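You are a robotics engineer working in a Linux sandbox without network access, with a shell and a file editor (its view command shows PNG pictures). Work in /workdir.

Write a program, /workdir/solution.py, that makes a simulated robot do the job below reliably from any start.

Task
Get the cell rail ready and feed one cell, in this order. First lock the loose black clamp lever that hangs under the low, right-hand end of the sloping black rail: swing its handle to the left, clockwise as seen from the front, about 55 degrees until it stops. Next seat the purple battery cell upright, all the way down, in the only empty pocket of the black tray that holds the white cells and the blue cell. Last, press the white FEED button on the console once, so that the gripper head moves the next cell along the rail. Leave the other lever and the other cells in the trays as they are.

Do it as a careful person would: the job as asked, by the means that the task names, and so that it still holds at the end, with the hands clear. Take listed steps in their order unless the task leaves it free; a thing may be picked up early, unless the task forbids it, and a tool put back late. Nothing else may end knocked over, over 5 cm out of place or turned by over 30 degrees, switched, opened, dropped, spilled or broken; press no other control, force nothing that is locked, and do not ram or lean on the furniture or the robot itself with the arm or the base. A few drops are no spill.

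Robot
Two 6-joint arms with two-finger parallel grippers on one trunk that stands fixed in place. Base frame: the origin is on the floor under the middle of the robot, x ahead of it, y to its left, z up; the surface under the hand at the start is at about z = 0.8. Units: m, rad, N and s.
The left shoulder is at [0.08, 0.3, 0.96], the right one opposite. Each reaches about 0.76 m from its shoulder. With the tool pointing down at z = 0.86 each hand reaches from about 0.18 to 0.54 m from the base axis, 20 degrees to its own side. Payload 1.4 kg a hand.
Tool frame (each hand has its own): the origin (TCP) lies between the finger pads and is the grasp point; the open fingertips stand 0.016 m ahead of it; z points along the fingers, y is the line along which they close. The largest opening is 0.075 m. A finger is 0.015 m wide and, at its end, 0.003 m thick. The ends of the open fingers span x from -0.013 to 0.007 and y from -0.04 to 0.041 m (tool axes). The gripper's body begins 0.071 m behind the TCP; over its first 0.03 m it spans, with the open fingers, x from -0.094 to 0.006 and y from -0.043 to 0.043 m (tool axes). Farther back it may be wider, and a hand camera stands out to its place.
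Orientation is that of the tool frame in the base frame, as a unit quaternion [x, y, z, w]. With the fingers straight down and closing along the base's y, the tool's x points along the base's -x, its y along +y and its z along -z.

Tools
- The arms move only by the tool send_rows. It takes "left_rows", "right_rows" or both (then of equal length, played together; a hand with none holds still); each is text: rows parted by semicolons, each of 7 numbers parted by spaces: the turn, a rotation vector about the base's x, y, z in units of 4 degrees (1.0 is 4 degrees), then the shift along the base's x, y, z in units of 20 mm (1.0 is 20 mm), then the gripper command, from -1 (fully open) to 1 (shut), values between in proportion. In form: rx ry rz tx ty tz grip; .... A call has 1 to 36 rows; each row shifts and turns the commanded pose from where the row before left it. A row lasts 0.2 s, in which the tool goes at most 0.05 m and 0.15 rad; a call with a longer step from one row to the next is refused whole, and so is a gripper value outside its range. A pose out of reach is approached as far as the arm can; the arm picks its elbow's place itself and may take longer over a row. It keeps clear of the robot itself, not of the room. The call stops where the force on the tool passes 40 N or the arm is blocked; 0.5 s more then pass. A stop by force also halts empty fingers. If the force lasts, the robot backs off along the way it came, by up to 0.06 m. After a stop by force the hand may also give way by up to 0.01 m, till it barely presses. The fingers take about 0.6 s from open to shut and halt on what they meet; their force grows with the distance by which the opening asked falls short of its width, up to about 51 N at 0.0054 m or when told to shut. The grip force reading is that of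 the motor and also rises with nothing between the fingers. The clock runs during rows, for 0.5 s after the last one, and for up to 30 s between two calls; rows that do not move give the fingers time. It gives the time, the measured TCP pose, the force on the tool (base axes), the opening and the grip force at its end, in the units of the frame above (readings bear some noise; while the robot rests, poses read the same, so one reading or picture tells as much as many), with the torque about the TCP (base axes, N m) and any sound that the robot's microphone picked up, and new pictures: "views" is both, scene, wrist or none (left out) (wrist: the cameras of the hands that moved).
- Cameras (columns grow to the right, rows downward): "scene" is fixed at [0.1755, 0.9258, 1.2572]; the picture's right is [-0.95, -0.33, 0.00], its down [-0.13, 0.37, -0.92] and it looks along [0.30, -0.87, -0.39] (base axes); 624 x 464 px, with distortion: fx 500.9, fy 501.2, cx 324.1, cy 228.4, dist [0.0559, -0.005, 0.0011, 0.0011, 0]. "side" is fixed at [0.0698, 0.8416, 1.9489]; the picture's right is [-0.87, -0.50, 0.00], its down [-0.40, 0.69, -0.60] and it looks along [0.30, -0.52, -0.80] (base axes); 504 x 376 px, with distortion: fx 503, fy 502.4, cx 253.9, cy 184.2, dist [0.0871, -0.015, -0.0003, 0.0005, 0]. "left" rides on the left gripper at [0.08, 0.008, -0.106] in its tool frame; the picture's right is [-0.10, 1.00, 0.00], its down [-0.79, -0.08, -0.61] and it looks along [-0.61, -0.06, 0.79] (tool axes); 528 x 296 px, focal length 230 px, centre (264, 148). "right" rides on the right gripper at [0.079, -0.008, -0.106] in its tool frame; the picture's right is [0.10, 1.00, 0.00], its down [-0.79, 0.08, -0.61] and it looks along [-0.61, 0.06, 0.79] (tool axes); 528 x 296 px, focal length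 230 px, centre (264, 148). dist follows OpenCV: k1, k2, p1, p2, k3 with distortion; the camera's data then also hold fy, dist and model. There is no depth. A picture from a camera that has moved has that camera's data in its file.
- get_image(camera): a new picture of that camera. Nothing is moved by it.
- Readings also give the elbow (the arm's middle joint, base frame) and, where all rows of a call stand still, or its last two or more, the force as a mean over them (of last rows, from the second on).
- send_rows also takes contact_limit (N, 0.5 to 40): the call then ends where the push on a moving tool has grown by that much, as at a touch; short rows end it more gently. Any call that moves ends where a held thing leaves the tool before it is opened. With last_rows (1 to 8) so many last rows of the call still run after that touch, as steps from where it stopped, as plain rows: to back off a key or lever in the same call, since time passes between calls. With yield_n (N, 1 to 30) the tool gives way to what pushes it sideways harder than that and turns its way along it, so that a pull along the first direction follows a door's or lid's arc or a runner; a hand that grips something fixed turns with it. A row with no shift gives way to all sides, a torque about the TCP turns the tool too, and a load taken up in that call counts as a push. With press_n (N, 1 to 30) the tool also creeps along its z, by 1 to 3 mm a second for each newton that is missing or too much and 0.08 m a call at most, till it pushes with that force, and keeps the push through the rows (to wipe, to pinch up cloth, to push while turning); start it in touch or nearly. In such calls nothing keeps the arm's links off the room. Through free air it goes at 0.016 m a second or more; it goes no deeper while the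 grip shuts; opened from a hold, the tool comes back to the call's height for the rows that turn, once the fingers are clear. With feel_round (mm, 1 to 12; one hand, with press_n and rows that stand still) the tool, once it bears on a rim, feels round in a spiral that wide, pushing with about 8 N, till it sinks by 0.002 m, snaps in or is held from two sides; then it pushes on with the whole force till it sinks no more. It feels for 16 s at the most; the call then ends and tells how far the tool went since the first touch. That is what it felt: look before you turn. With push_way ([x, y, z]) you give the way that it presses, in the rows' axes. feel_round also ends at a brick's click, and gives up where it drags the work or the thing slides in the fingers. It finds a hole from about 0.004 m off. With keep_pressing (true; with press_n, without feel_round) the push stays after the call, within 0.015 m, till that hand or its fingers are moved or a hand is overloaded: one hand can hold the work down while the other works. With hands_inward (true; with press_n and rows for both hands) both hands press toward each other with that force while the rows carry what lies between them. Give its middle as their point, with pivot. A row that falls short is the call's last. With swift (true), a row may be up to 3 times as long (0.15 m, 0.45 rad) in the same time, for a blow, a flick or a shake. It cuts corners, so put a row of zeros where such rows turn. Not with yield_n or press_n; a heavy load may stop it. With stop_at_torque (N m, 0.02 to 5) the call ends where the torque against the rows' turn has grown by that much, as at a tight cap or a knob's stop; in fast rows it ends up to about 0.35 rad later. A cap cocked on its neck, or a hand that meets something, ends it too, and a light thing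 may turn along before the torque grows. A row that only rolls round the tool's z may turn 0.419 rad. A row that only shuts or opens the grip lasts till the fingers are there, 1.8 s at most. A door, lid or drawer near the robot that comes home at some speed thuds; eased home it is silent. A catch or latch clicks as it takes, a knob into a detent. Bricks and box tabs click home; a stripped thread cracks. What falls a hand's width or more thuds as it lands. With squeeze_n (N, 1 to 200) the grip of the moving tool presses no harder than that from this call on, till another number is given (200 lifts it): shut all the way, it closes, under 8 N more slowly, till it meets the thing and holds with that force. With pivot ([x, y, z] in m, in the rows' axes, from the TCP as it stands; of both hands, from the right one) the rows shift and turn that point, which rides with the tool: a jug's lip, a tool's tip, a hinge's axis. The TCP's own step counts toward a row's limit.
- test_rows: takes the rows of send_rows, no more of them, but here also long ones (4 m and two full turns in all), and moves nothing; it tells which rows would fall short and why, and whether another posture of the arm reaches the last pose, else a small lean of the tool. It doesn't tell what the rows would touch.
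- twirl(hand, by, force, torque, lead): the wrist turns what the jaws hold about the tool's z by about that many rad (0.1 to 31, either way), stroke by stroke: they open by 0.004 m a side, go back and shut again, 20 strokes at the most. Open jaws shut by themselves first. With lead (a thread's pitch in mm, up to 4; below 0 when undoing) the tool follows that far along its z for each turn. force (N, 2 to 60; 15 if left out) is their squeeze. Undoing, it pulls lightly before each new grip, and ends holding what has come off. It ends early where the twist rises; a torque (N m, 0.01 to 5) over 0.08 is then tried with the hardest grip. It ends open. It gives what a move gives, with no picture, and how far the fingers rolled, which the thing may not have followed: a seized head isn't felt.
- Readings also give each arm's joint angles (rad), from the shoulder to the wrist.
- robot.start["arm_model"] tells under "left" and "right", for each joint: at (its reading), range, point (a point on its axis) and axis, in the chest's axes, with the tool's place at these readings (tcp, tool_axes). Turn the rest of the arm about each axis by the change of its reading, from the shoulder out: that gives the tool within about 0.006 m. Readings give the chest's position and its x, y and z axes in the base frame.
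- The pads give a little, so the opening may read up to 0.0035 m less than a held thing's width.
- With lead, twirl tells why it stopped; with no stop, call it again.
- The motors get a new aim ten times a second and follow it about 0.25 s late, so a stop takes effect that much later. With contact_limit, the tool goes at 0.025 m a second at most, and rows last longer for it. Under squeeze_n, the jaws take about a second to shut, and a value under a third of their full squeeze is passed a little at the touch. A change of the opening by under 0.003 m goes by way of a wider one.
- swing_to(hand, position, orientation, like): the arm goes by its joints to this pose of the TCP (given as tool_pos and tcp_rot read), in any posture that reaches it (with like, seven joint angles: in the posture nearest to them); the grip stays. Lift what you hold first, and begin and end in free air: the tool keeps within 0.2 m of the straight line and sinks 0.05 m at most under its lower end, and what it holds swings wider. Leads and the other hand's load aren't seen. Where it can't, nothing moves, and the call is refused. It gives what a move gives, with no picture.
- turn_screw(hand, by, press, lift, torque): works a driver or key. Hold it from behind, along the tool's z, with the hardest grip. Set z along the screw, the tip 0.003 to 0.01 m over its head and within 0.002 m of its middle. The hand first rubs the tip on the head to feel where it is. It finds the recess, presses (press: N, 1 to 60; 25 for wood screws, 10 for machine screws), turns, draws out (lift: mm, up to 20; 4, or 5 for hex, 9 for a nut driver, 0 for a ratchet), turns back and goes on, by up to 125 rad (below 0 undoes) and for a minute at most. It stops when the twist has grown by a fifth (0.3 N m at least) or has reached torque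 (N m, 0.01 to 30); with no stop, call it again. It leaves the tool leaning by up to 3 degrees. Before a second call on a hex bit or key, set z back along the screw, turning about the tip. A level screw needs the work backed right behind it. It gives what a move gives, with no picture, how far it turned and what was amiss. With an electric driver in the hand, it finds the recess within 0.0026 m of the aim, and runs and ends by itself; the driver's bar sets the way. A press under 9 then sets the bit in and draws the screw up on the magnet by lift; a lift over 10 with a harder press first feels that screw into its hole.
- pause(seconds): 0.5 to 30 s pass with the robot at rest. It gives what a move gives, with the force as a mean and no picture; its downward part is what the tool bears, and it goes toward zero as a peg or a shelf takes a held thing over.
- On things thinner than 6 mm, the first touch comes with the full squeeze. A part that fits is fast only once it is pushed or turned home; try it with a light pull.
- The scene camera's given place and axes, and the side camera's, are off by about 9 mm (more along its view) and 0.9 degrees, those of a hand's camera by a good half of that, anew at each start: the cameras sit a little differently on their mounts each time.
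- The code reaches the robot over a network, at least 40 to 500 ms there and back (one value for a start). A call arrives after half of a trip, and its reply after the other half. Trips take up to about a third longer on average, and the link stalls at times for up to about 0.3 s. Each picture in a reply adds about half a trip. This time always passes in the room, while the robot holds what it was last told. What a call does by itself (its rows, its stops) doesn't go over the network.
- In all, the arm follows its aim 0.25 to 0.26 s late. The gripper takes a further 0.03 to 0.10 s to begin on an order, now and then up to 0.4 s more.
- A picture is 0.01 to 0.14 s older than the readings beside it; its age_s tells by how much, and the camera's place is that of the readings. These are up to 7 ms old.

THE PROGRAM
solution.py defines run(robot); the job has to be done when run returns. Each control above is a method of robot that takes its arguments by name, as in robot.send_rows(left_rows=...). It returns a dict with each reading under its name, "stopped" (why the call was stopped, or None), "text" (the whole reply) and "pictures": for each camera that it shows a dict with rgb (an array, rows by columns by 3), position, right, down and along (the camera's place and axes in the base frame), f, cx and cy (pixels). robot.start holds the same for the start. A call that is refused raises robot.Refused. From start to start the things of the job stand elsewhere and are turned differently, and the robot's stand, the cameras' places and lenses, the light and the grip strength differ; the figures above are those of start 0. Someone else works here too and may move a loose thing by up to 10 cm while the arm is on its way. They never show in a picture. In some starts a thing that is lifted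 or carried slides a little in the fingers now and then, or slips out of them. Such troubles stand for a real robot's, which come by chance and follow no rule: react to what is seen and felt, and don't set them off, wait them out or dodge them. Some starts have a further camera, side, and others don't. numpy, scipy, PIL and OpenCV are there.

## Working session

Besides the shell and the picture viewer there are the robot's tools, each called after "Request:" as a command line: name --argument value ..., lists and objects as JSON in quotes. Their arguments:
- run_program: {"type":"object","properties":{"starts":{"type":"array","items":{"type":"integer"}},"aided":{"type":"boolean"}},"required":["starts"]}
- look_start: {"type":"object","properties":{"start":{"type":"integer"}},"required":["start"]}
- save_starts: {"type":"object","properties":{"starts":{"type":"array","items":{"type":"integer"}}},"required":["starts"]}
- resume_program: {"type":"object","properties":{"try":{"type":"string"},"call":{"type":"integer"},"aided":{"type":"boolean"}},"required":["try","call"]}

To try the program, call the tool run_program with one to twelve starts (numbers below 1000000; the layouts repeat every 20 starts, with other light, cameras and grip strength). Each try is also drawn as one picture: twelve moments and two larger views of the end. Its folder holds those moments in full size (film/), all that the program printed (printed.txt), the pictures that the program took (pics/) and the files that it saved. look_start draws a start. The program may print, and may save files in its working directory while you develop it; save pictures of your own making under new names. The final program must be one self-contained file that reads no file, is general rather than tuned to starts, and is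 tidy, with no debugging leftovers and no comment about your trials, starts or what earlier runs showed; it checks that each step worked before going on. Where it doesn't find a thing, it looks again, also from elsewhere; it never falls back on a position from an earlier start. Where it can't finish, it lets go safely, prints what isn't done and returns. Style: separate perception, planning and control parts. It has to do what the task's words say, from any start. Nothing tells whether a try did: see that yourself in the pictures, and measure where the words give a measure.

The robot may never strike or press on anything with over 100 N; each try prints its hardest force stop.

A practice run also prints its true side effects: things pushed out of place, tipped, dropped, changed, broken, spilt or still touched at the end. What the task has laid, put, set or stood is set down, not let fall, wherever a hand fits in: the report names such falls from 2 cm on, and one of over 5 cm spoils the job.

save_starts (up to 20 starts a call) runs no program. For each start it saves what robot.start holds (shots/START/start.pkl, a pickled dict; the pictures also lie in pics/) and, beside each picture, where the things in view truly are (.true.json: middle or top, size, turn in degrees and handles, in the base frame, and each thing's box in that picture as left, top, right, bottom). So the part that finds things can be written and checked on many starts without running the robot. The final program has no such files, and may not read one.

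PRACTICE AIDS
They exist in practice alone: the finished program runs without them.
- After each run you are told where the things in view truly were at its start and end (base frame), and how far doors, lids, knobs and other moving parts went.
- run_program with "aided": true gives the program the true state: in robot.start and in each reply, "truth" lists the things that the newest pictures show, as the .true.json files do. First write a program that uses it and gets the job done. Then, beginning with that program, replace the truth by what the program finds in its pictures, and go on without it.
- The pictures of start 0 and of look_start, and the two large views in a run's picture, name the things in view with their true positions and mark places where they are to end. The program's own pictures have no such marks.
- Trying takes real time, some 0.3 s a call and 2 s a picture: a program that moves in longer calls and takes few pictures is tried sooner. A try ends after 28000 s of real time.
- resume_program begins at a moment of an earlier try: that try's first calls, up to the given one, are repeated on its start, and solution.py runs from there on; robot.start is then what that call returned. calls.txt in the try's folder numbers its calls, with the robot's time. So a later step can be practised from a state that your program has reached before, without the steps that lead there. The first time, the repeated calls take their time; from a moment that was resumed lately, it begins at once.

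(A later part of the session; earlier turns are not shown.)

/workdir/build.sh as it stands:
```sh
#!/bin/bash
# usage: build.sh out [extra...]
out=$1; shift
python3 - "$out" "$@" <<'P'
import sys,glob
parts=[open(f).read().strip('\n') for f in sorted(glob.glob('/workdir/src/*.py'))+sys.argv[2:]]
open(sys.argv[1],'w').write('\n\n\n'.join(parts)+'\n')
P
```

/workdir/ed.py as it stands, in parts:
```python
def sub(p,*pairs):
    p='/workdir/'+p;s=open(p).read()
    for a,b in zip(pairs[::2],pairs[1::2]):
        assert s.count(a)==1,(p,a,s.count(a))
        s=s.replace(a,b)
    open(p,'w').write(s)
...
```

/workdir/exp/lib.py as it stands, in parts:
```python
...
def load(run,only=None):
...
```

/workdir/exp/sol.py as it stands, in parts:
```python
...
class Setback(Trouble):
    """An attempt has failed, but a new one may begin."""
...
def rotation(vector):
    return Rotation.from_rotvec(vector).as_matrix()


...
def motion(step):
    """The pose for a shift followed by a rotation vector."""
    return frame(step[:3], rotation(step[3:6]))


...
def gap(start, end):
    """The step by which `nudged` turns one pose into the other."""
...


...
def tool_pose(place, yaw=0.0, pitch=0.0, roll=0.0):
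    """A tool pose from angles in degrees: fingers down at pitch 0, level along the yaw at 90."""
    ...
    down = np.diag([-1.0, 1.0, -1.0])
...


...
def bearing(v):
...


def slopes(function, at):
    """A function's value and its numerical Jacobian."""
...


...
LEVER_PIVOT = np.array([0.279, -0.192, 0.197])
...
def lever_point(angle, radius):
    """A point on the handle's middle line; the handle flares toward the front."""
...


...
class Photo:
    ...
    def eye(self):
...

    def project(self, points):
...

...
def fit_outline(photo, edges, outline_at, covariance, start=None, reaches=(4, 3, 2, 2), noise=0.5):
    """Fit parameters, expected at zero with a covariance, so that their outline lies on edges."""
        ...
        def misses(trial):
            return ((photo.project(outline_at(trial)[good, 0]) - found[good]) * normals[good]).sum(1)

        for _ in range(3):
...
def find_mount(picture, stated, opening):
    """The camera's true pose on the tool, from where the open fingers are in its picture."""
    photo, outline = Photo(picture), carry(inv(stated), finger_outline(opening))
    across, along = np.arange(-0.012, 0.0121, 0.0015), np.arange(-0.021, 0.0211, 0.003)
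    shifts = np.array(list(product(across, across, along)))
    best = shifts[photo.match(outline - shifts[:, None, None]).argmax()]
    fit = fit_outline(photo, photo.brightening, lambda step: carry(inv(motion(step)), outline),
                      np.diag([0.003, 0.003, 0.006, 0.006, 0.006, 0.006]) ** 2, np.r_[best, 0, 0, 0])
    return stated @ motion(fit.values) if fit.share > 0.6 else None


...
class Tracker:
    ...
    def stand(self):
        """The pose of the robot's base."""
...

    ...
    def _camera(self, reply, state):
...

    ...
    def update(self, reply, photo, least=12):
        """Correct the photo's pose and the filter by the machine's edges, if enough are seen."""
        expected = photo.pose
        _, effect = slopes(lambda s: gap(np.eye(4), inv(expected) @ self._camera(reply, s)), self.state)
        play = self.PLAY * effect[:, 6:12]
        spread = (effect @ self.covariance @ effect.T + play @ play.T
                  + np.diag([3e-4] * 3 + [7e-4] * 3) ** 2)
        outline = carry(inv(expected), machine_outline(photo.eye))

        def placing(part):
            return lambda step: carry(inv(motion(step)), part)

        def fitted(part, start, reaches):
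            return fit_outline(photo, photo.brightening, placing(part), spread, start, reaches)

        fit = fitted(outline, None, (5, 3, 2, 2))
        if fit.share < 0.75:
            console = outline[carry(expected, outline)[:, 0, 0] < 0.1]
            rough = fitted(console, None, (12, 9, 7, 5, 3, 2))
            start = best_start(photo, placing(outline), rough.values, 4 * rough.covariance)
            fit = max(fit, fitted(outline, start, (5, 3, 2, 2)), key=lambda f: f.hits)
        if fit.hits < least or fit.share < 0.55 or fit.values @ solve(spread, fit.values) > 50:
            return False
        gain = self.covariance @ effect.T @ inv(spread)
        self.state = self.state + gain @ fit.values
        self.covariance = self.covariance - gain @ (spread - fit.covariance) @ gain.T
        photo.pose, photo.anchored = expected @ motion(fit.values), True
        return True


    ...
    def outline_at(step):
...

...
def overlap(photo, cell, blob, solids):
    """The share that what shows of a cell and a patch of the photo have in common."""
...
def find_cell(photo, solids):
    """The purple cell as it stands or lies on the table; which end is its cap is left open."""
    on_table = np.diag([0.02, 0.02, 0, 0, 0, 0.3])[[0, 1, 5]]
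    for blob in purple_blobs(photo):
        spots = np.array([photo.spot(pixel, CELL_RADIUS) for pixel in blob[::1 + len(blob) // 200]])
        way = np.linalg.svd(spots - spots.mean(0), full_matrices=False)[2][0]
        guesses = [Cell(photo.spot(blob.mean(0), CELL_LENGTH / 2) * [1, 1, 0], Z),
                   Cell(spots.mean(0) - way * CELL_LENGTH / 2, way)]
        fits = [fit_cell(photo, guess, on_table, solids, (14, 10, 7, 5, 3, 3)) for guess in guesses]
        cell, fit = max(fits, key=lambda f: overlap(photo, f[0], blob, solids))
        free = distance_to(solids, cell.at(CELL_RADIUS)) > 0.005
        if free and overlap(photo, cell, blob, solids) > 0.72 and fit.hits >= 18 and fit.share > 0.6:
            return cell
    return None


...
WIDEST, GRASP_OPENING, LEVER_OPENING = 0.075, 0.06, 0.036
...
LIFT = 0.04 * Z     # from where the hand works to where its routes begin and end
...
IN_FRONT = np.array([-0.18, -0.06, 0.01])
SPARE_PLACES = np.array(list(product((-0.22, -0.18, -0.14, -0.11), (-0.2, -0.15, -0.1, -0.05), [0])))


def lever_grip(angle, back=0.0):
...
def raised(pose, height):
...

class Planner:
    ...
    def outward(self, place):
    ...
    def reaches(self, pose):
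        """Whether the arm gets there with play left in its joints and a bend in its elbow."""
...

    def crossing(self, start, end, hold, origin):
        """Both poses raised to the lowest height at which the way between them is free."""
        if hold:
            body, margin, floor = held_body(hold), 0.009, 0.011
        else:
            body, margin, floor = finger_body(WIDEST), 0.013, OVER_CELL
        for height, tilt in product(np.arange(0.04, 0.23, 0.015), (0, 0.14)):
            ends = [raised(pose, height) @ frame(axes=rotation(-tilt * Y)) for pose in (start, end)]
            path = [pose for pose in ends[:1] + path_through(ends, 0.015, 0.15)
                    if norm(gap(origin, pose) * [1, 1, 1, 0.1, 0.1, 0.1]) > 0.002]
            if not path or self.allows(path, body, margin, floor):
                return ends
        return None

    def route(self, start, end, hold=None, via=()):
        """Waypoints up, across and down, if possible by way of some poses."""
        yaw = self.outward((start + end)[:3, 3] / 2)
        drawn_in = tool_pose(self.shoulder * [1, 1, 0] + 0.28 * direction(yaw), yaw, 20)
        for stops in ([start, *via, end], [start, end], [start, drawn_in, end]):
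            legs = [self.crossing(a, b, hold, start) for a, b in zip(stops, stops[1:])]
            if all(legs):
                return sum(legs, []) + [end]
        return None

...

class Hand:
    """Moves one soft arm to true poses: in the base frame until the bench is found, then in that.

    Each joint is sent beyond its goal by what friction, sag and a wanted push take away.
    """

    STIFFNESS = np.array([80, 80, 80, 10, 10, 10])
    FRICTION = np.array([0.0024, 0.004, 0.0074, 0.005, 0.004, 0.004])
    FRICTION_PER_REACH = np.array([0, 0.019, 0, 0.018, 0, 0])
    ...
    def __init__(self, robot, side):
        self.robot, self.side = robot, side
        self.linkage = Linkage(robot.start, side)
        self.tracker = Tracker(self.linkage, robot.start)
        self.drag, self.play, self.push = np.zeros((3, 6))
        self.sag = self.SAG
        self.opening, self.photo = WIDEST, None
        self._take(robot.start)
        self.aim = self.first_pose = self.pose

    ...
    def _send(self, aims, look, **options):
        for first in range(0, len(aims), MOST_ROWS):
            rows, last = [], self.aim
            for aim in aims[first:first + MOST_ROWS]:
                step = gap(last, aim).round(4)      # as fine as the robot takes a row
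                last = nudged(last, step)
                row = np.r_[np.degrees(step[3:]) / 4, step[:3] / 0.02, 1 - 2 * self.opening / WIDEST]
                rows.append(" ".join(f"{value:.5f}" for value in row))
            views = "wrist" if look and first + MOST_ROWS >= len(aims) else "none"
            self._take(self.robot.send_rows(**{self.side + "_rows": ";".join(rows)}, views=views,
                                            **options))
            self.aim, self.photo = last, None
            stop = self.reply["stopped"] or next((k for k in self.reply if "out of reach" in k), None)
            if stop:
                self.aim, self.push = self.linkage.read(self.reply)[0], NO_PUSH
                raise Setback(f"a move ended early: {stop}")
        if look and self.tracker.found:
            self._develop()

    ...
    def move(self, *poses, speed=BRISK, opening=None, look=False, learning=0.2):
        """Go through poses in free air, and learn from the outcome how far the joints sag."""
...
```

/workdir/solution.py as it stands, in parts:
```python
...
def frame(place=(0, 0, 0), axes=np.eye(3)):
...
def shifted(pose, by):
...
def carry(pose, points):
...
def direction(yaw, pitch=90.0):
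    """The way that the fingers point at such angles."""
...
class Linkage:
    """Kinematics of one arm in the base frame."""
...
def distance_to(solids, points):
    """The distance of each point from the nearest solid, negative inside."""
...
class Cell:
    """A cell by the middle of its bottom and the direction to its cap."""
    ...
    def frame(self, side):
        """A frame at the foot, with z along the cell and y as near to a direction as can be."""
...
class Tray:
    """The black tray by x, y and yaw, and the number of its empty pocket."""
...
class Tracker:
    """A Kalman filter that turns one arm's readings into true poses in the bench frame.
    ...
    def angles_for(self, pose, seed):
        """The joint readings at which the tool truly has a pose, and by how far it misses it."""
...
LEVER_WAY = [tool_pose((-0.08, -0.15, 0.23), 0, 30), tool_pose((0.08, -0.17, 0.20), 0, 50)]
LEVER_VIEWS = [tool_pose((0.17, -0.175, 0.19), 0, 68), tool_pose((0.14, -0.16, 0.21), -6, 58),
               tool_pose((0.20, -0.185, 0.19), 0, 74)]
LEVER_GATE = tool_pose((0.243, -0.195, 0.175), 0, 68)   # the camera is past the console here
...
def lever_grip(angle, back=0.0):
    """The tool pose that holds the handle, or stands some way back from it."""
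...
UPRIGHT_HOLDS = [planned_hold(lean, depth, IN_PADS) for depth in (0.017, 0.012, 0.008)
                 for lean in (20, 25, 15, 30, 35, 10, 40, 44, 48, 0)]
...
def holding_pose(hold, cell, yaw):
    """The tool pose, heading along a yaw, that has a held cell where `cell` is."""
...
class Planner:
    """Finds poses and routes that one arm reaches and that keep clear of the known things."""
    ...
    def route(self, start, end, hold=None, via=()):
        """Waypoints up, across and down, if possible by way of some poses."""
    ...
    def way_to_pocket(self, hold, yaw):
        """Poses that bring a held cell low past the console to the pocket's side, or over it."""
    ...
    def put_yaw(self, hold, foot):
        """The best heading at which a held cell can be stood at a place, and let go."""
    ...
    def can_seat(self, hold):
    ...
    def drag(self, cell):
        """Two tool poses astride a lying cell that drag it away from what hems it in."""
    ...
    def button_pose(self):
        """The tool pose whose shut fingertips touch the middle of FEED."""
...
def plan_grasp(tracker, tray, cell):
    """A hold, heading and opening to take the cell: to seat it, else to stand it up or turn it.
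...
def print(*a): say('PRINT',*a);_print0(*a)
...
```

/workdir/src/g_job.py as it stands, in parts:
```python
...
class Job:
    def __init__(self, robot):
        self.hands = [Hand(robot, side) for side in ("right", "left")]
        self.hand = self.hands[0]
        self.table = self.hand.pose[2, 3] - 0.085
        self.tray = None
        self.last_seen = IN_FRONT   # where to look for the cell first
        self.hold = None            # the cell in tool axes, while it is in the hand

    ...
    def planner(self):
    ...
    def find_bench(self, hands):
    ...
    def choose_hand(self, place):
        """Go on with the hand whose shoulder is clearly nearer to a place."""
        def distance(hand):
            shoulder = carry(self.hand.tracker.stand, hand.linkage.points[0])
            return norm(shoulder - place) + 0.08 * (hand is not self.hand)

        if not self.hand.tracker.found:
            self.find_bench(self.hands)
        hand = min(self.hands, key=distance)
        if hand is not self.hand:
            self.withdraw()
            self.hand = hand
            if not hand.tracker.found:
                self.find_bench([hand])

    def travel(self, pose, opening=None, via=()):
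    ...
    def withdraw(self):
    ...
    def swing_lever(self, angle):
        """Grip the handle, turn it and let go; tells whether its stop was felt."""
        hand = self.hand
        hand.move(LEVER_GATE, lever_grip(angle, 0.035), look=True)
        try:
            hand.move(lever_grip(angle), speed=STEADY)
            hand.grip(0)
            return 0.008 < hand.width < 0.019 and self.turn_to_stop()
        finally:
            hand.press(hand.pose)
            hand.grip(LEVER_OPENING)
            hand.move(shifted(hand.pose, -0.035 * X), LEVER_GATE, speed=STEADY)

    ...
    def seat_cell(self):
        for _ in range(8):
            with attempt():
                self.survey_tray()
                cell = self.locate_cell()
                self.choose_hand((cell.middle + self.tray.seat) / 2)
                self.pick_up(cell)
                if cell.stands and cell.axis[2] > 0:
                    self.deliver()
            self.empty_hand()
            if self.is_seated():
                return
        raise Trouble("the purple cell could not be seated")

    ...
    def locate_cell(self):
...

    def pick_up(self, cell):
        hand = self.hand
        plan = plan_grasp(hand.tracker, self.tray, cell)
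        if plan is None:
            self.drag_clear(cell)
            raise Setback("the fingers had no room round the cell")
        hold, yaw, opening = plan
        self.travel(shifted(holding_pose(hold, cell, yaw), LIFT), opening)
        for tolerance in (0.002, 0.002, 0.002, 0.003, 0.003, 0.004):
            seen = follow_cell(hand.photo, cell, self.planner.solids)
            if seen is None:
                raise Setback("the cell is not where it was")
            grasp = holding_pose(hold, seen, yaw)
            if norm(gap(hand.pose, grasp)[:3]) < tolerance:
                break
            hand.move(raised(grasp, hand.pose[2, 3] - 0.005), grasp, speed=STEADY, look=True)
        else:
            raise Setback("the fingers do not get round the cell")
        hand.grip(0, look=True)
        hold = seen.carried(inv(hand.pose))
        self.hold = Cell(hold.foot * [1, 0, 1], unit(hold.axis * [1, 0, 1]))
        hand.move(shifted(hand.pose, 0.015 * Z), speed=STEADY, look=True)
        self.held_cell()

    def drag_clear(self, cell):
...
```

```bash
cd /workdir && ./build.sh solution.py && ./build.sh exp/sol.py && cat exp/t6.py; python3 - <<'P'
import json,glob
for s in range(20):
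    T={}
    for f in glob.glob(f'/workdir/shots/{s}/pics/*.true.json'):
        d=json.load(open(f));d=d if isinstance(d,list) else d['things']
        T.update({x['name']:x for x in d})
    b=T.get('white feed button',{}).get('centre');c=T.get('purple returned cell',{}).get('centre');p=T.get('black infeed tray pocket eight',{}).get('top')
    print(s,b,c,p, None if not(b and c) else [round(c[i]-b[i],3) for i in (0,1)])
P
```

```text
from lib import *
# offline planning check over layouts
FY={**{k:.421 for k in(0,10,18)},**{k:-.079 for k in(1,2,4,11,13,14,17,19)},**{k:-.179 for k in(3,5,6,7,8,12,15,16)},9:-.229}
D={0:(.432,.336,.317),1:(.473,.287,-.221),2:(.592,.427,-.203),3:(.499,.294,-.104),4:(.484,.27,-.057),5:(.62,.373,-.306),6:(.413,.283,-.15),7:(.595,.349,-.24),8:(.512,.315,-.229),9:(.428,.291,-.367),10:(.441,.274,.31),11:(.49,.308,-.067),12:(.411,.275,-.277),13:(.629,.417,-.066),14:(.593,.413,-.127),15:(.638,.437,-.303),16:(.618,.353,-.154),17:(.457,.242,-.237),18:(.6,.394,.281),19:(.483,.292,-.149)}
def setup(k):
    S=pickle.load(open(f'/workdir/shots/{k}/start.pkl','rb'));h='left' if FY[k]>0 else 'right'
    t=Tracker(Linkage(S,h),S);O=np.array([.517,FY[k],.8]);t.base=frame(-O);t.found=True
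    tray=Tray(np.array([D[k][0]-.517-.019,.139,0]),4);return Planner(t,tray),np.r_[D[k][1:],.8]-O
lean=lambda h:round(np.degrees(np.arctan2(-h.axis[0],-h.axis[2])))
if __name__=='__main__':
  for k in range(20):
    P,c=setup(k);a=rotation(Z*.436)@X
    cell=Cell(c,Z) if k!=12 else Cell(c+.0105*Z-.035*a,a)
    t0=time.time();g=plan_grasp(P.tracker,P.tray,cell)
    if not g: print(k,'none');continue
    hold,yaw,_=g;py=P.put_yaw(hold,P.tray.seat);s=''
    if py is not None:
        *v,e=P.way_to_pocket(hold,py);r=P.route(shifted(holding_pose(hold,cell,yaw),.015*Z),e,hold,v)
        s=f'q3 {P.tracker.angles_for(holding_pose(hold,Cell(P.tray.seat,Z),py),P.tracker.linkage.home)[0][2]:.2f} put {py:.0f} out {P.outward(P.tray.seat):.0f} route {r and [(hold.carried(p).foot*1e3).astype(int).tolist() for p in r[1:]]}'
    else: s=str(P.standing_rest(hold,P.spare_places(c)))
    print(k,'lean',lean(hold),'depth %.0f'%(70-1e3*norm(hold.foot-[-.002,0,0])),'yaw %.0f'%yaw,s,'%.1fs'%(time.time()-t0))
0 [0.517, 0.421, 0.857] [0.336, 0.317, 0.835] [0.432, 0.503, 0.803] [-0.181, -0.104]
1 [0.517, -0.079, 0.857] [0.287, -0.221, 0.835] [0.473, 0.003, 0.803] [-0.23, -0.142]
2 [0.517, -0.079, 0.857] [0.427, -0.203, 0.835] [0.592, 0.003, 0.803] [-0.09, -0.124]
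3 [0.517, -0.179, 0.857] [0.294, -0.104, 0.835] [0.499, -0.097, 0.803] [-0.223, 0.075]
4 [0.517, -0.079, 0.857] [0.27, -0.057, 0.835] [0.484, 0.003, 0.803] [-0.247, 0.022]
5 [0.517, -0.179, 0.857] [0.373, -0.306, 0.835] [0.62, -0.097, 0.803] [-0.144, -0.127]
6 [0.517, -0.179, 0.857] [0.283, -0.15, 0.835] [0.413, -0.097, 0.803] [-0.234, 0.029]
7 [0.517, -0.179, 0.857] [0.349, -0.24, 0.835] [0.595, -0.097, 0.803] [-0.168, -0.061]
8 [0.517, -0.179, 0.857] [0.315, -0.229, 0.835] [0.512, -0.097, 0.803] [-0.202, -0.05]
9 [0.517, -0.229, 0.857] [0.291, -0.367, 0.835] [0.428, -0.147, 0.803] [-0.226, -0.138]
10 [0.517, 0.421, 0.857] [0.274, 0.31, 0.835] [0.441, 0.503, 0.803] [-0.243, -0.111]
11 [0.517, -0.079, 0.857] [0.308, -0.067, 0.835] [0.49, 0.003, 0.803] [-0.209, 0.012]
12 [0.517, -0.179, 0.857] [0.275, -0.277, 0.811] [0.411, -0.097, 0.803] [-0.242, -0.098]
13 [0.517, -0.079, 0.857] [0.417, -0.066, 0.835] [0.629, 0.003, 0.803] [-0.1, 0.013]
14 [0.517, -0.079, 0.857] [0.413, -0.127, 0.835] [0.593, 0.003, 0.803] [-0.104, -0.048]
15 [0.517, -0.179, 0.857] [0.437, -0.303, 0.835] [0.638, -0.097, 0.803] [-0.08, -0.124]
16 [0.517, -0.179, 0.857] [0.353, -0.154, 0.835] [0.618, -0.097, 0.803] [-0.164, 0.025]
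17 [0.517, -0.079, 0.857] [0.242, -0.237, 0.835] [0.457, 0.003, 0.803] [-0.275, -0.158]
18 [0.517, 0.421, 0.857] [0.394, 0.281, 0.835] [0.6, 0.503, 0.803] [-0.123, -0.14]
19 [0.517, -0.079, 0.857] [0.292, -0.149, 0.835] [0.483, 0.003, 0.803] [-0.225, -0.07]
```

```bash
cd /workdir && ./build.sh /tmp/chk.py && cmp /tmp/chk.py solution.py && echo clean-build && cat > exp/t26.py <<'P'
from t6 import *
rng=np.random.default_rng(int(sys.argv[1]))
S=pickle.load(open('/workdir/shots/0/start.pkl','rb'))
TR={h:Tracker(Linkage(S,h),S) for h in('left','right')}
def choose(cur,place):
    return min(('right','left'),key=lambda h:norm(carry(TR[h].stand,TR[h].linkage.points[0])-place)+.08*(h!=cur))
bad=0
for it in range(int(sys.argv[2])):
    fy=rng.choice([-.279,-.229,-.179,-.129,-.079,-.029,.321,.371,.421,.471]);O=np.array([.517,fy,.8])
    for t in TR.values(): t.base=frame(-O);t.found=True
    px=rng.uniform(.40,.645);tray=Tray(np.array([px-.517-.019,.139,0]),4)
    c=np.array([rng.uniform(-.28,-.075),rng.uniform(-.17,.08),0]);lying=rng.uniform()<.25
    h=choose('right',LEVER_WAY[0][:3,3]);P=Planner(TR[h],tray)
    if distance_to(P.solids,c+.01*Z)<.04: continue
    lev=max(TR[h].angles_for(p,TR[h].linkage.home)[1] for p in LEVER_WAY+LEVER_VIEWS[:1]+[LEVER_GATE]+[lever_grip(a) for a in(-38,-10,17)])
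    a=direction(rng.uniform(0,360));cell=Cell(c+.0105*Z-.035*a,a) if lying else Cell(c,Z)
    h2=choose(h,(c+tray.seat)/2);P=Planner(TR[h2],tray)
    t0=time.time();g=plan_grasp(P.tracker,tray,cell);msg=[]
    if lev>.001: msg.append(f'LEVER miss {lev*1e3:.0f}')
    seatable={k:any(Planner(TR[k],tray).can_seat(x) for x in UPRIGHT_HOLDS) for k in (h2,)}
    if not seatable[h2]:
        o='left' if h2=='right' else 'right';msg.append(f'NOSEAT other={any(Planner(TR[o],tray).can_seat(x) for x in UPRIGHT_HOLDS)}')
    if not g: msg.append('NOGRASP drag=%s'%(cell.lies and P.drag(cell) is not None))
    elif not lying:
        hold,yaw,_=g;py=P.put_yaw(hold,tray.seat)
        if py is None: msg.append('regrip')
        else:
            *v,e=P.way_to_pocket(hold,py)
            if not P.route(shifted(holding_pose(hold,cell,yaw),.015*Z),e,hold,v): msg.append('NOROUTE')
    try: Planner(TR[choose(h2,np.zeros(3))],tray).button_pose()
    except Trouble: msg.append('NOBUTTON')
    print(fy,h[0],h2[0],round(px,3),(c[:2]*1e3).round(),'lying' if lying else '',msg,'%.1fs'%(time.time()-t0),flush=True)
P
cd exp && (OMP_NUM_THREADS=1 timeout 500 python3 t26.py 1 120 > /tmp/t26a.txt 2>&1 & OMP_NUM_THREADS=1 timeout 500 python3 t26.py 2 120 > /tmp/t26b.txt 2>&1; wait); cat /tmp/t26?.txt | wc -l; cat /tmp/t26?.txt | grep -v '\[\]' | sort -n | head -70
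```

```text
clean-build
228
-0.279 r r 0.42 [-147.  -78.]  ['LEVER miss 73'] 0.1s
-0.279 r r 0.42 [-236.  -66.]  ['LEVER miss 73'] 0.1s
-0.279 r r 0.428 [-249. -117.]  ['LEVER miss 73'] 0.1s
-0.279 r r 0.438 [-174.   -1.]  ['LEVER miss 73'] 0.1s
-0.279 r r 0.44 [-275. -154.]  ['LEVER miss 73'] 0.1s
-0.279 r r 0.444 [-238.   62.]  ['LEVER miss 73'] 0.1s
-0.279 r r 0.448 [-182.  -74.]  ['LEVER miss 73'] 0.1s
-0.279 r r 0.452 [-124. -130.] lying ['LEVER miss 73'] 0.1s
-0.279 r r 0.452 [-253.  -43.]  ['LEVER miss 73'] 0.1s
-0.279 r r 0.46 [-122. -117.]  ['LEVER miss 73'] 0.1s
-0.279 r r 0.469 [-111.   16.] lying ['LEVER miss 73'] 0.1s
-0.279 r r 0.483 [-173. -116.] lying ['LEVER miss 73'] 0.1s
-0.279 r r 0.488 [-261.  -20.]  ['LEVER miss 73'] 0.1s
-0.279 r r 0.491 [-213.    9.]  ['LEVER miss 73'] 0.1s
-0.279 r r 0.506 [-101.  -74.]  ['LEVER miss 73'] 0.1s
-0.279 r r 0.508 [-190.  -12.]  ['LEVER miss 73'] 0.1s
-0.279 r r 0.512 [-204.   40.]  ['LEVER miss 73'] 0.1s
-0.279 r r 0.515 [-207. -122.]  ['LEVER miss 73'] 0.1s
-0.279 r r 0.527 [-154.   39.]  ['LEVER miss 73'] 0.1s
-0.279 r r 0.543 [-238.  -33.]  ['LEVER miss 73'] 0.1s
-0.279 r r 0.544 [-145. -119.]  ['LEVER miss 73'] 0.1s
-0.279 r r 0.549 [-109. -115.]  ['LEVER miss 73'] 0.1s
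-0.279 r r 0.553 [-179. -109.]  ['LEVER miss 73'] 0.1s
-0.279 r r 0.564 [-238. -106.]  ['LEVER miss 73'] 0.1s
-0.279 r r 0.584 [-162.  -16.]  ['LEVER miss 73'] 0.2s
-0.279 r r 0.599 [-257.    5.]  ['LEVER miss 73'] 0.4s
-0.279 r r 0.602 [-168.   28.]  ['LEVER miss 73'] 0.4s
-0.029 r r 0.614 [-252.  -64.]  ['NOSEAT other=True', 'regrip'] 20.8s
-0.029 r r 0.626 [-88. -23.]  ['NOSEAT other=True', 'regrip'] 18.3s
-0.029 r r 0.64 [-130.   38.]  ['NOSEAT other=True', 'regrip'] 15.8s
-0.029 r r 0.64 [-205. -107.] lying ['NOSEAT other=True'] 3.1s
0.321 l l 0.435 [-133. -101.] lying ['LEVER miss 6'] 0.1s
0.321 l l 0.447 [-168.  -98.] lying ['LEVER miss 6'] 0.1s
0.321 l l 0.469 [-138.  -53.]  ['LEVER miss 6'] 0.1s
0.321 l l 0.479 [-169.  -70.]  ['LEVER miss 6'] 0.1s
0.321 l l 0.532 [-140.   -4.] lying ['LEVER miss 6'] 0.1s
0.321 l l 0.545 [-123.  -68.] lying ['LEVER miss 6'] 0.1s
0.321 l l 0.546 [-242.  -58.]  ['LEVER miss 6'] 0.1s
0.321 l l 0.551 [-247. -106.] lying ['LEVER miss 6'] 0.1s
0.321 l l 0.553 [-138.   53.] lying ['LEVER miss 6'] 0.5s
0.321 l l 0.555 [-114.  -85.]  ['LEVER miss 6'] 0.1s
0.321 l l 0.571 [-222.  -48.]  ['LEVER miss 6'] 0.1s
0.321 l l 0.572 [-186.   54.]  ['LEVER miss 6'] 0.1s
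0.321 l l 0.59 [-215.   61.]  ['LEVER miss 6'] 0.2s
0.321 l l 0.599 [-92.  34.]  ['LEVER miss 6'] 0.4s
0.321 l l 0.618 [-213. -147.]  ['LEVER miss 6'] 0.5s
0.321 l l 0.642 [-125.  -80.]  ['LEVER miss 6'] 0.6s
0.321 l l 0.644 [-165. -121.] lying ['LEVER miss 6'] 0.3s
```

```bash
cd /workdir/exp && cat > t27.py <<'P'
from t6 import *
np.set_printoptions(precision=2)
S=pickle.load(open('/workdir/shots/0/start.pkl','rb'))
TR={h:Tracker(Linkage(S,h),S) for h in('left','right')}
def lg(angle,yaw,pitch=86,back=0):
    return frame(lever_point(angle,.047)-back*X,rotation(X*np.radians(angle))@tool_pose((0,0,0),yaw,pitch)[:3,:3])
for fy,h in((-.279,'right'),(-.229,'right'),(-.179,'right'),(-.029,'right'),(.021,'right'),(.321,'left')):
    t=TR[h];t.base=frame(-np.array([.517,fy,.8]))
    f=lambda ps:' '.join('%.0f/%.2f'%(m*1e3,q[2]) for q,m in(t.angles_for(p,t.linkage.home) for p in ps))
    print(fy,'out %.0f'%Planner(t,None).outward(LEVER_PIVOT),'way',f(LEVER_WAY+LEVER_VIEWS+[LEVER_GATE]))
    for yaw in (0,-5,-10,-15) if fy<-.1 or fy>.3 else (0,5,10):
        print('   yaw',yaw,f([lg(a,yaw) for a in(-38,-10,17,20)]))
P
python3 t27.py
```

```text
-0.279 out -13 way 0/1.44 0/1.27 0/1.23 0/1.13 0/1.14 73/0.21
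   yaw 0 0/0.66 0/0.64 0/0.62 0/0.61
   yaw -5 0/0.73 0/0.70 0/0.66 0/0.66
   yaw -10 0/0.75 0/0.74 0/0.68 0/0.67
   yaw -15 0/0.75 0/0.74 0/0.66 0/0.65
-0.229 out -9 way 0/1.52 0/1.36 0/1.33 0/1.21 0/1.24 0/0.58
   yaw 0 0/0.84 0/0.83 0/0.82 0/0.82
   yaw -5 0/0.88 0/0.86 0/0.84 0/0.83
   yaw -10 0/0.89 0/0.87 0/0.83 0/0.83
   yaw -15 0/0.87 0/0.87 0/0.81 0/0.80
-0.179 out -6 way 0/1.56 0/1.42 0/1.38 0/1.25 0/1.31 0/0.74
   yaw 0 0/0.94 0/0.93 0/0.93 0/0.92
   yaw -5 0/0.96 0/0.95 0/0.93 0/0.92
   yaw -10 0/0.96 0/0.94 0/0.91 0/0.90
   yaw -15 0/0.93 0/0.92 0/0.87 0/0.86
-0.029 out 6 way 0/1.46 0/1.36 0/1.34 0/1.12 0/1.29 0/0.74
   yaw 0 0/0.91 0/0.91 0/0.92 0/0.92
   yaw 5 0/0.90 0/0.92 0/0.94 0/0.94
   yaw 10 0/0.87 0/0.91 0/0.94 0/0.94
0.021 out 10 way 0/1.35 0/1.26 0/1.25 0/0.98 0/1.20 0/0.57
   yaw 0 0/0.79 0/0.80 0/0.81 0/0.81
   yaw 5 0/0.79 0/0.82 0/0.85 0/0.85
   yaw 10 0/0.77 0/0.83 0/0.86 0/0.87
0.321 out -13 way 0/1.44 0/1.26 0/1.23 0/1.13 0/1.14 6/0.03
   yaw 0 0/0.66 0/0.64 0/0.61 0/0.61
   yaw -5 0/0.73 0/0.70 0/0.66 0/0.66
   yaw -10 0/0.75 0/0.74 0/0.68 0/0.67
   yaw -15 0/0.75 0/0.74 0/0.66 0/0.65
```

```bash
cd /workdir && cp -r src src_025 && python3 - <<'P'
from ed import *
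sub('src/g_job.py','''        hand = min(self.hands, key=distance)
        if hand is not self.hand:
            self.withdraw()
            self.hand = hand
            if not hand.tracker.found:
                self.find_bench([hand])
''','''        if min(self.hands, key=distance) is not self.hand:
            self.change_hand()

    def change_hand(self):
        self.withdraw()
        self.hand = next(hand for hand in self.hands if hand is not self.hand)
        if not self.hand.tracker.found:
            self.find_bench([self.hand])
''','''        hand = self.hand
        if hand.tracker.found:
            place = carry(hand.tracker.stand, hand.first_pose[:3, 3] + [-0.07, 0, 0.1])
            self.travel(tool_pose(place, self.planner.outward(place), 15))
''','''        if self.hand.tracker.found:
            self.travel(self.planner.rest_pose())
''','''        hand = self.hand
        hand.move(LEVER_GATE, lever_grip(angle, 0.035), look=True)
''','''        hand, gate = self.hand, self.planner.lever_gate()
        hand.move(gate, lever_grip(angle, 0.035), look=True)
''','''-0.035 * X), LEVER_GATE, speed''','''-0.035 * X), gate, speed''',
'''                cell = self.locate_cell()
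                self.choose_hand((cell.middle + self.tray.seat) / 2)
''','''                if not any(map(self.planner.can_seat, UPRIGHT_HOLDS)):
                    self.change_hand()
                cell = self.locate_cell()
''','''    def pick_up(self, cell):
        hand = self.hand
        plan = plan_grasp(hand.tracker, self.tray, cell)
        if plan is None:
            self.drag_clear(cell)
            raise Setback("the fingers had no room round the cell")
        hold, yaw, opening = plan
''','''    def choose_grasp(self, cell):
        plan = plan_grasp(self.hand.tracker, self.tray, cell)
        if plan is None:
            self.choose_hand(cell.middle)
            plan = plan_grasp(self.hand.tracker, self.tray, cell)
        if plan is None:
            self.drag_clear(cell)
            raise Setback("the fingers had no room round the cell")
        return plan

    def pick_up(self, cell):
        hold, yaw, opening = self.choose_grasp(cell)
        hand = self.hand
''')
sub('src/f_control.py','self.aim = self.first_pose = self.pose','self.aim = self.pose')
sub('src/e_planning.py','''        yaw = self.outward((start + end)[:3, 3] / 2)
        drawn_in = tool_pose(self.shoulder * [1, 1, 0] + 0.28 * direction(yaw), yaw, 20)
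''','''        drawn_in = self.drawn_in(self.outward((start + end)[:3, 3] / 2))
''','''    def crossing(self,''','''    def drawn_in(self, yaw):
        """A pose on the table near the shoulder, to be raised as needed."""
        return tool_pose(self.shoulder * [1, 1, 0] + 0.27 * direction(yaw), yaw, 20)

    def rest_pose(self):
        """A pose that is clear of the work and of the other arm."""
        side = np.sign(self.tracker.linkage.points[0, 1])
        return raised(self.drawn_in(bearing(self.tracker.stand[:3, 0]) + 30 * side), 0.185)

    def lever_gate(self):
        """The last waypoint before the lever, a little nearer where the arm is short of it."""
        gates = [shifted(LEVER_GATE, -back * X) for back in (0, 0.008, 0.016)]
        return next(filter(self.reaches, gates), gates[-1])

    def crossing(self,''')
# line lengths
sub('src/c_photo.py','''            return ((photo.project(outline_at(trial)[good, 0]) - found[good]) * normals[good]).sum(1)
''','''            offsets = photo.project(outline_at(trial)[good, 0]) - found[good]
            return (offsets * normals[good]).sum(1)
''','''    fit = fit_outline(photo, photo.brightening, lambda step: carry(inv(motion(step)), outline),
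                      np.diag([0.003, 0.003, 0.006, 0.006, 0.006, 0.006]) ** 2, np.r_[best, 0, 0, 0])
''','''    covariance = np.diag([0.003, 0.003, 0.006, 0.006, 0.006, 0.006]) ** 2
    fit = fit_outline(photo, photo.brightening, lambda step: carry(inv(motion(step)), outline),
                      covariance, np.r_[best, 0, 0, 0])
''','''        _, effect = slopes(lambda s: gap(np.eye(4), inv(expected) @ self._camera(reply, s)), self.state)
''','''        _, effect = slopes(lambda state: gap(np.eye(4), inv(expected) @ self._camera(reply, state)),
                           self.state)
''')
sub('src/d_things.py','''        if free and overlap(photo, cell, blob, solids) > 0.72 and fit.hits >= 18 and fit.share > 0.6:
''','''        sharp = fit.hits >= 18 and fit.share > 0.6
        if free and sharp and overlap(photo, cell, blob, solids) > 0.72:
''')
sub('src/e_planning.py','''SPARE_PLACES = np.array(list(product((-0.22, -0.18, -0.14, -0.11), (-0.2, -0.15, -0.1, -0.05), [0])))
''','''SPARE_PLACES = np.array(list(product((-0.22, -0.18, -0.14, -0.11),
                                     (-0.2, -0.15, -0.1, -0.05), [0])))
''')
sub('src/f_control.py','''                row = np.r_[np.degrees(step[3:]) / 4, step[:3] / 0.02, 1 - 2 * self.opening / WIDEST]
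                rows.append(" ".join(f"{value:.5f}" for value in row))
''','''                rows.append(row_text(step, self.opening))
''','''            stop = self.reply["stopped"] or next((k for k in self.reply if "out of reach" in k), None)
''','''            stop = early_end(self.reply)
''','''class Hand:''','''def row_text(step, opening):
    row = np.r_[np.degrees(step[3:]) / 4, step[:3] / 0.02, 1 - 2 * opening / WIDEST]
    return " ".join(f"{value:.5f}" for value in row)


def early_end(reply):
    """Why a move was stopped or fell short, or None."""
    return reply["stopped"] or next((key for key in reply if "out of reach" in key), None)


class Hand:''')
P
awk 'length>100{print FILENAME": "FNR": "length}' src/*.py; ./build.sh exp/sol.py; cd exp; python3 t6.py | cut -c1-150; cat > t28.py <<'P'
from t6 import *
S=pickle.load(open('/workdir/shots/0/start.pkl','rb'))
for fy,h in((-.279,'right'),(-.229,'right'),(-.179,'right'),(-.079,'right'),(-.079,'left'),(.321,'left'),(.421,'left')):
    t=Tracker(Linkage(S,h),S);O=np.array([.517,fy,.8]);t.base=frame(-O);P=Planner(t,Tray(np.array([-.12,.139,0]),4))
    print(fy,h,P.lever_gate()[:3,3]*1e3,P.reaches(P.lever_gate()),(P.rest_pose()[:3,3]+O)*1e3,P.route(shifted(P.button_pose(),LIFT),P.rest_pose()) is not None)
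P
python3 t28.py
cat > e10.py <<'P'
_cs=Planner.can_seat
Planner.can_seat=lambda s,h:s.tracker.side=='left' and _cs(s,h)
P
cd ..; ./build.sh solution.py exp/log.py exp/e10.py
```

```text
0 lean 20 depth 17 yaw 4 q3 1.69 put 33 out 29 route [[-175, 51, 17], [-175, 51, 32], [-85, 51, 43], [-85, 51, 43]] 0.1s
1 lean 20 depth 17 yaw 19 q3 1.10 put 36 out 36 route [[-134, 51, 17], [-134, 51, 32], [-44, 51, 43], [-44, 51, 43]] 0.1s
2 lean 40 depth 17 yaw 15 q3 0.97 put 30 out 30 route [[-75, 51, 18], [-75, 51, 33], [74, 51, 43], [74, 51, 43]] 0.8s
3 lean 20 depth 17 yaw 40 q3 1.32 put 25 out 25 route [[-108, 51, 17], [-108, 51, 32], [-18, 51, 43], [-18, 51, 43]] 0.1s
4 lean 20 depth 17 yaw 49 q3 1.01 put 36 out 36 route [[-123, 51, 17], [-123, 51, 32], [-33, 51, 43], [-33, 51, 43]] 0.1s
5 lean 35 depth 17 yaw -1 q3 0.92 put 24 out 20 route [[-75, 51, 18], [-75, 51, 33], [102, 51, 43], [102, 51, 43]] 0.4s
6 lean 20 depth 17 yaw 34 q3 1.78 put 30 out 30 route [[-194, 51, 17], [-194, 51, 32], [-104, 51, 43], [-104, 51, 43]] 0.1s
7 lean 30 depth 17 yaw 12 q3 0.94 put 25 out 21 route [[-75, 51, 18], [-75, 51, 32], [77, 51, 43], [77, 51, 43]] 0.4s
8 lean 20 depth 17 yaw 16 q3 1.24 put 24 out 24 route [[-95, 51, 17], [-95, 51, 32], [-5, 51, 43], [-5, 51, 43]] 0.1s
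9 lean 20 depth 17 yaw -16 q3 1.83 put 23 out 23 route [[-179, 51, 17], [-179, 51, 32], [-89, 51, 43], [-89, 51, 43]] 0.1s
10 lean 20 depth 17 yaw 43 q3 1.65 put 28 out 28 route [[-166, 51, 17], [-166, 51, 32], [-76, 51, 43], [-76, 51, 43]] 0.1s
11 lean 20 depth 17 yaw 43 q3 0.96 put 35 out 35 route [[-117, 51, 17], [-117, 51, 32], [-27, 51, 43], [-27, 51, 43]] 0.1s
12 lean 60 depth 12 yaw 25 q3 2.43 put 62 out 30 route [[-196, 51, 13], [-196, 51, 44], [-106, 51, 44], [-106, 51, 43]] 0.1s
13 lean 48 depth 12 yaw 33 q3 0.80 put 4 out 28 route [[-75, 51, 13], [-75, 51, 28], [111, 51, 42], [111, 51, 42]] 3.2s
14 lean 40 depth 17 yaw 26 q3 0.97 put 30 out 30 route [[-75, 51, 18], [-75, 51, 33], [75, 51, 43], [75, 51, 43]] 0.7s
15 lean 40 depth 17 yaw -0 q3 0.96 put 11 out 19 route [[-75, 51, 18], [-75, 51, 48], [121, 51, 48], [121, 51, 43]] 0.4s
16 lean 35 depth 17 yaw 26 q3 0.93 put 28 out 20 route [[-75, 51, 18], [-75, 51, 33], [100, 51, 43], [100, 51, 43]] 0.4s
17 lean 20 depth 17 yaw 59 q3 1.20 put 37 out 37 route [[-150, 51, 17], [-150, 51, 32], [-60, 51, 43], [-60, 51, 43]] 0.1s
18 lean 30 depth 17 yaw -3 q3 0.86 put 33 out 21 route [[-75, 51, 18], [-75, 51, 32], [82, 51, 43], [82, 51, 43]] 0.4s
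19 lean 20 depth 17 yaw 33 q3 1.02 put 36 out 36 route [[-124, 51, 17], [-124, 51, 32], [-34, 51, 43], [-34, 51, 43]] 0.1s
-0.279 right [ 235. -195.  175.] True [ 294.  -435.1  985. ] True
-0.229 right [ 243. -195.  175.] True [ 294.  -435.1  985. ] True
-0.179 right [ 243. -195.  175.] True [ 294.  -435.1  985. ] True
-0.079 right [ 243. -195.  175.] True [ 294.  -435.1  985. ] True
-0.079 left [ 227. -195.  175.] False [294.  434.9 985. ] True
0.321 left [ 235. -195.  175.] True [294.  434.9 985. ] True
0.421 left [ 243. -195.  175.] True [294.  434.9 985. ] True
```

Request:
run_program --starts '[13,2]' --aided true

```text
start 13: the program ran to its end; ended at 143 s after 53 calls; force stops 0; side effects: none; picture: runs/026_start13/film.png
truly, at the start (base frame, m): right black clamp lever middle [0.801, -0.283, 0.982], turned to 55.0 degrees (shut 0.0, open 55.0); purple returned cell middle [0.417, -0.066, 0.835], turned -25.0 degrees; black infeed tray pocket eight top [0.629, 0.003, 0.803], turned -90.0 degrees; white feed button middle [0.517, -0.079, 0.857], slid to -0.0 (shut 0.0, open 0.003); red emergency stop middle [0.517, -0.292, 0.877], slid to 0.0 (shut 0.0, open 0.006); red tester probe middle [0.522, 0.33, 0.856], slid to 0.0 (shut 0.0, open 0.013); black reset button middle [0.517, -0.239, 0.857], slid to -0.0 (shut 0.0, open 0.003); green cycle button middle [0.517, -0.199, 0.857], slid to -0.0 (shut 0.0, open 0.003); red main switch middle [0.571, -0.292, 0.862], turned to 90.0 degrees (shut 0.0, open 90.0); yellow label button middle [0.517, -0.159, 0.857], slid to -0.0 (shut 0.0, open 0.003); green test button middle [0.603, 0.322, 0.845], slid to -0.0 (shut 0.0, open 0.003); blue push button middle [0.517, -0.119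, 0.857], slid to -0.0 (shut 0.0, open 0.003); green finished tray middle [0.627, 0.21, 0.813], turned -90.0 degrees; cleaning brush middle [0.52, -0.52, 0.817], turned -96.0 degrees; new cell middle [0.591, 0.117, 0.838], turned -110.0 degrees; labelled cell middle [0.646, 0.191, 0.838], turned -161.0 degrees
truly, at the end (base frame, m): right black clamp lever middle [0.801, -0.266, 0.979], turned to -0.0 degrees (shut 0.0, open 55.0); purple returned cell middle [0.63, 0.003, 0.838], turned 1.0 degrees; black infeed tray pocket eight top [0.629, 0.003, 0.803], turned -90.0 degrees; white feed button middle [0.517, -0.079, 0.857], slid to -0.0 (shut 0.0, open 0.003); red tester probe middle [0.522, 0.33, 0.856], slid to 0.0 (shut 0.0, open 0.013); red emergency stop middle [0.517, -0.292, 0.877], slid to 0.0 (shut 0.0, open 0.006); orange charge button middle [0.52, 0.552, 0.845], slid to -0.0 (shut 0.0, open 0.003); cleaning brush middle [0.52, -0.52, 0.817], turned -96.0 degrees; red charger probe middle [0.518, 0.621, 0.856], slid to 0.0 (shut 0.0, open 0.013); black reset button middle [0.517, -0.239, 0.857], slid to -0.0 (shut 0.0, open 0.003); red main switch middle [0.571, -0.292, 0.862], turned to 90.0 degrees (shut 0.0, open 90.0); amber charger hood middle [0.518, 0.673, 0.873], turned to -0.0 degrees (shut 0.0, open 80.0); green cycle button middle [0.517, -0.199, 0.857], slid to -0.0 (shut 0.0, open 0.003); green test button middle [0.603, 0.322, 0.845], slid to -0.0 (shut 0.0, open 0.003); sponge middle [0.525, -0.65, 0.816]; black charge dial middle [0.597, 0.572, 0.849], turned to 0.0 degrees (shut 0.0, open 90.0)
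truly, parts that move: right black clamp lever turns from 0 (shut) to 55 (open) degrees: 55 at the start, -0 to 55 on the way, -0 at the end; white feed button slides from 0 (shut) to 3 (open) mm: -0 at the start, -0 to 3 on the way, -0 at the end; red emergency stop slides from 0 (shut) to 6 (open) mm: 0 at the start, 0 to 0 on the way, 0 at the end; red tester probe slides from 0 (shut) to 13 (open) mm: 0 at the start, 0 to 0 on the way, 0 at the end; black reset button slides from 0 (shut) to 3 (open) mm: -0 at the start, -0 to -0 on the way, -0 at the end; green cycle button slides from 0 (shut) to 3 (open) mm: -0 at the start, -0 to -0 on the way, -0 at the end; red main switch turns from 0 (shut) to 90 (open) degrees: 90 at the start, 90 to 90 on the way, 90 at the end; yellow label button slides from 0 (shut) to 3 (open) mm: -0 at the start, -0 to -0 on the way, -0 at the end
Done: lock the clamp lever.
Done: seat the purple cell.
Done: press FEED.

start 2: the program ran to its end; ended at 161 s after 57 calls; force stops 0; side effects: none; picture: runs/026_start2/film.png
truly, at the start (base frame, m): right black clamp lever middle [0.801, -0.283, 0.982], turned to 55.0 degrees (shut 0.0, open 55.0); purple returned cell middle [0.427, -0.203, 0.835], turned -129.0 degrees; black infeed tray pocket eight top [0.592, 0.003, 0.803], turned -90.0 degrees; white feed button middle [0.517, -0.079, 0.857], slid to -0.0 (shut 0.0, open 0.003); red emergency stop middle [0.517, -0.292, 0.877], slid to 0.0 (shut 0.0, open 0.006); red tester probe middle [0.522, 0.33, 0.856], slid to 0.0 (shut 0.0, open 0.013); black reset button middle [0.517, -0.239, 0.857], slid to -0.0 (shut 0.0, open 0.003); green cycle button middle [0.517, -0.199, 0.857], slid to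 -0.0 (shut 0.0, open 0.003); red main switch middle [0.571, -0.292, 0.862], turned to 90.0 degrees (shut 0.0, open 90.0); yellow label button middle [0.517, -0.159, 0.857], slid to -0.0 (shut 0.0, open 0.003); green test button middle [0.603, 0.322, 0.845], slid to -0.0 (shut 0.0, open 0.003); blue push button middle [0.517, -0.119, 0.857], slid to -0.0 (shut 0.0, open 0.003); green finished tray middle [0.59, 0.21, 0.813], turned -90.0 degrees; labelled cell middle [0.609, 0.191, 0.838], turned -161.0 degrees; new cell middle [0.554, 0.117, 0.838], turned -110.0 degrees; cleaning brush middle [0.52, -0.52, 0.817], turned -96.0 degrees
truly, at the end (base frame, m): right black clamp lever middle [0.801, -0.266, 0.979], turned to -0.0 degrees (shut 0.0, open 55.0); purple returned cell middle [0.593, 0.003, 0.838], turned -100.0 degrees; black infeed tray pocket eight top [0.592, 0.003, 0.803], turned -90.0 degrees; white feed button middle [0.517, -0.079, 0.857], slid to -0.0 (shut 0.0, open 0.003); red tester probe middle [0.522, 0.33, 0.856], slid to 0.0 (shut 0.0, open 0.013); red emergency stop middle [0.517, -0.292, 0.877], slid to 0.0 (shut 0.0, open 0.006); cleaning brush middle [0.52, -0.52, 0.817], turned -96.0 degrees; red charger probe middle [0.518, 0.621, 0.856], slid to 0.0 (shut 0.0, open 0.013); black reset button middle [0.517, -0.239, 0.857], slid to -0.0 (shut 0.0, open 0.003); red main switch middle [0.571, -0.292, 0.862], turned to 90.0 degrees (shut 0.0, open 90.0); green cycle button middle [0.517, -0.199, 0.857], slid to -0.0 (shut 0.0, open 0.003); amber charger hood middle [0.518, 0.673, 0.873], turned to -0.0 degrees (shut 0.0, open 80.0); green test button middle [0.603, 0.322, 0.845], slid to -0.0 (shut 0.0, open 0.003); sponge middle [0.525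, -0.65, 0.816]; yellow label button middle [0.517, -0.159, 0.857], slid to -0.0 (shut 0.0, open 0.003); blue push button middle [0.517, -0.119, 0.857], slid to -0.0 (shut 0.0, open 0.003)
truly, parts that move: right black clamp lever turns from 0 (shut) to 55 (open) degrees: 55 at the start, -0 to 55 on the way, -0 at the end; white feed button slides from 0 (shut) to 3 (open) mm: -0 at the start, -0 to 3 on the way, -0 at the end; red emergency stop slides from 0 (shut) to 6 (open) mm: 0 at the start, 0 to 0 on the way, 0 at the end; red tester probe slides from 0 (shut) to 13 (open) mm: 0 at the start, 0 to 0 on the way, 0 at the end; black reset button slides from 0 (shut) to 3 (open) mm: -0 at the start, -0 to -0 on the way, -0 at the end; green cycle button slides from 0 (shut) to 3 (open) mm: -0 at the start, -0 to -0 on the way, -0 at the end; red main switch turns from 0 (shut) to 90 (open) degrees: 90 at the start, 90 to 90 on the way, 90 at the end; yellow label button slides from 0 (shut) to 3 (open) mm: -0 at the start, -0 to -0 on the way, -0 at the end
Done: lock the clamp lever.
Done: seat the purple cell.
Done: press FEED.
```

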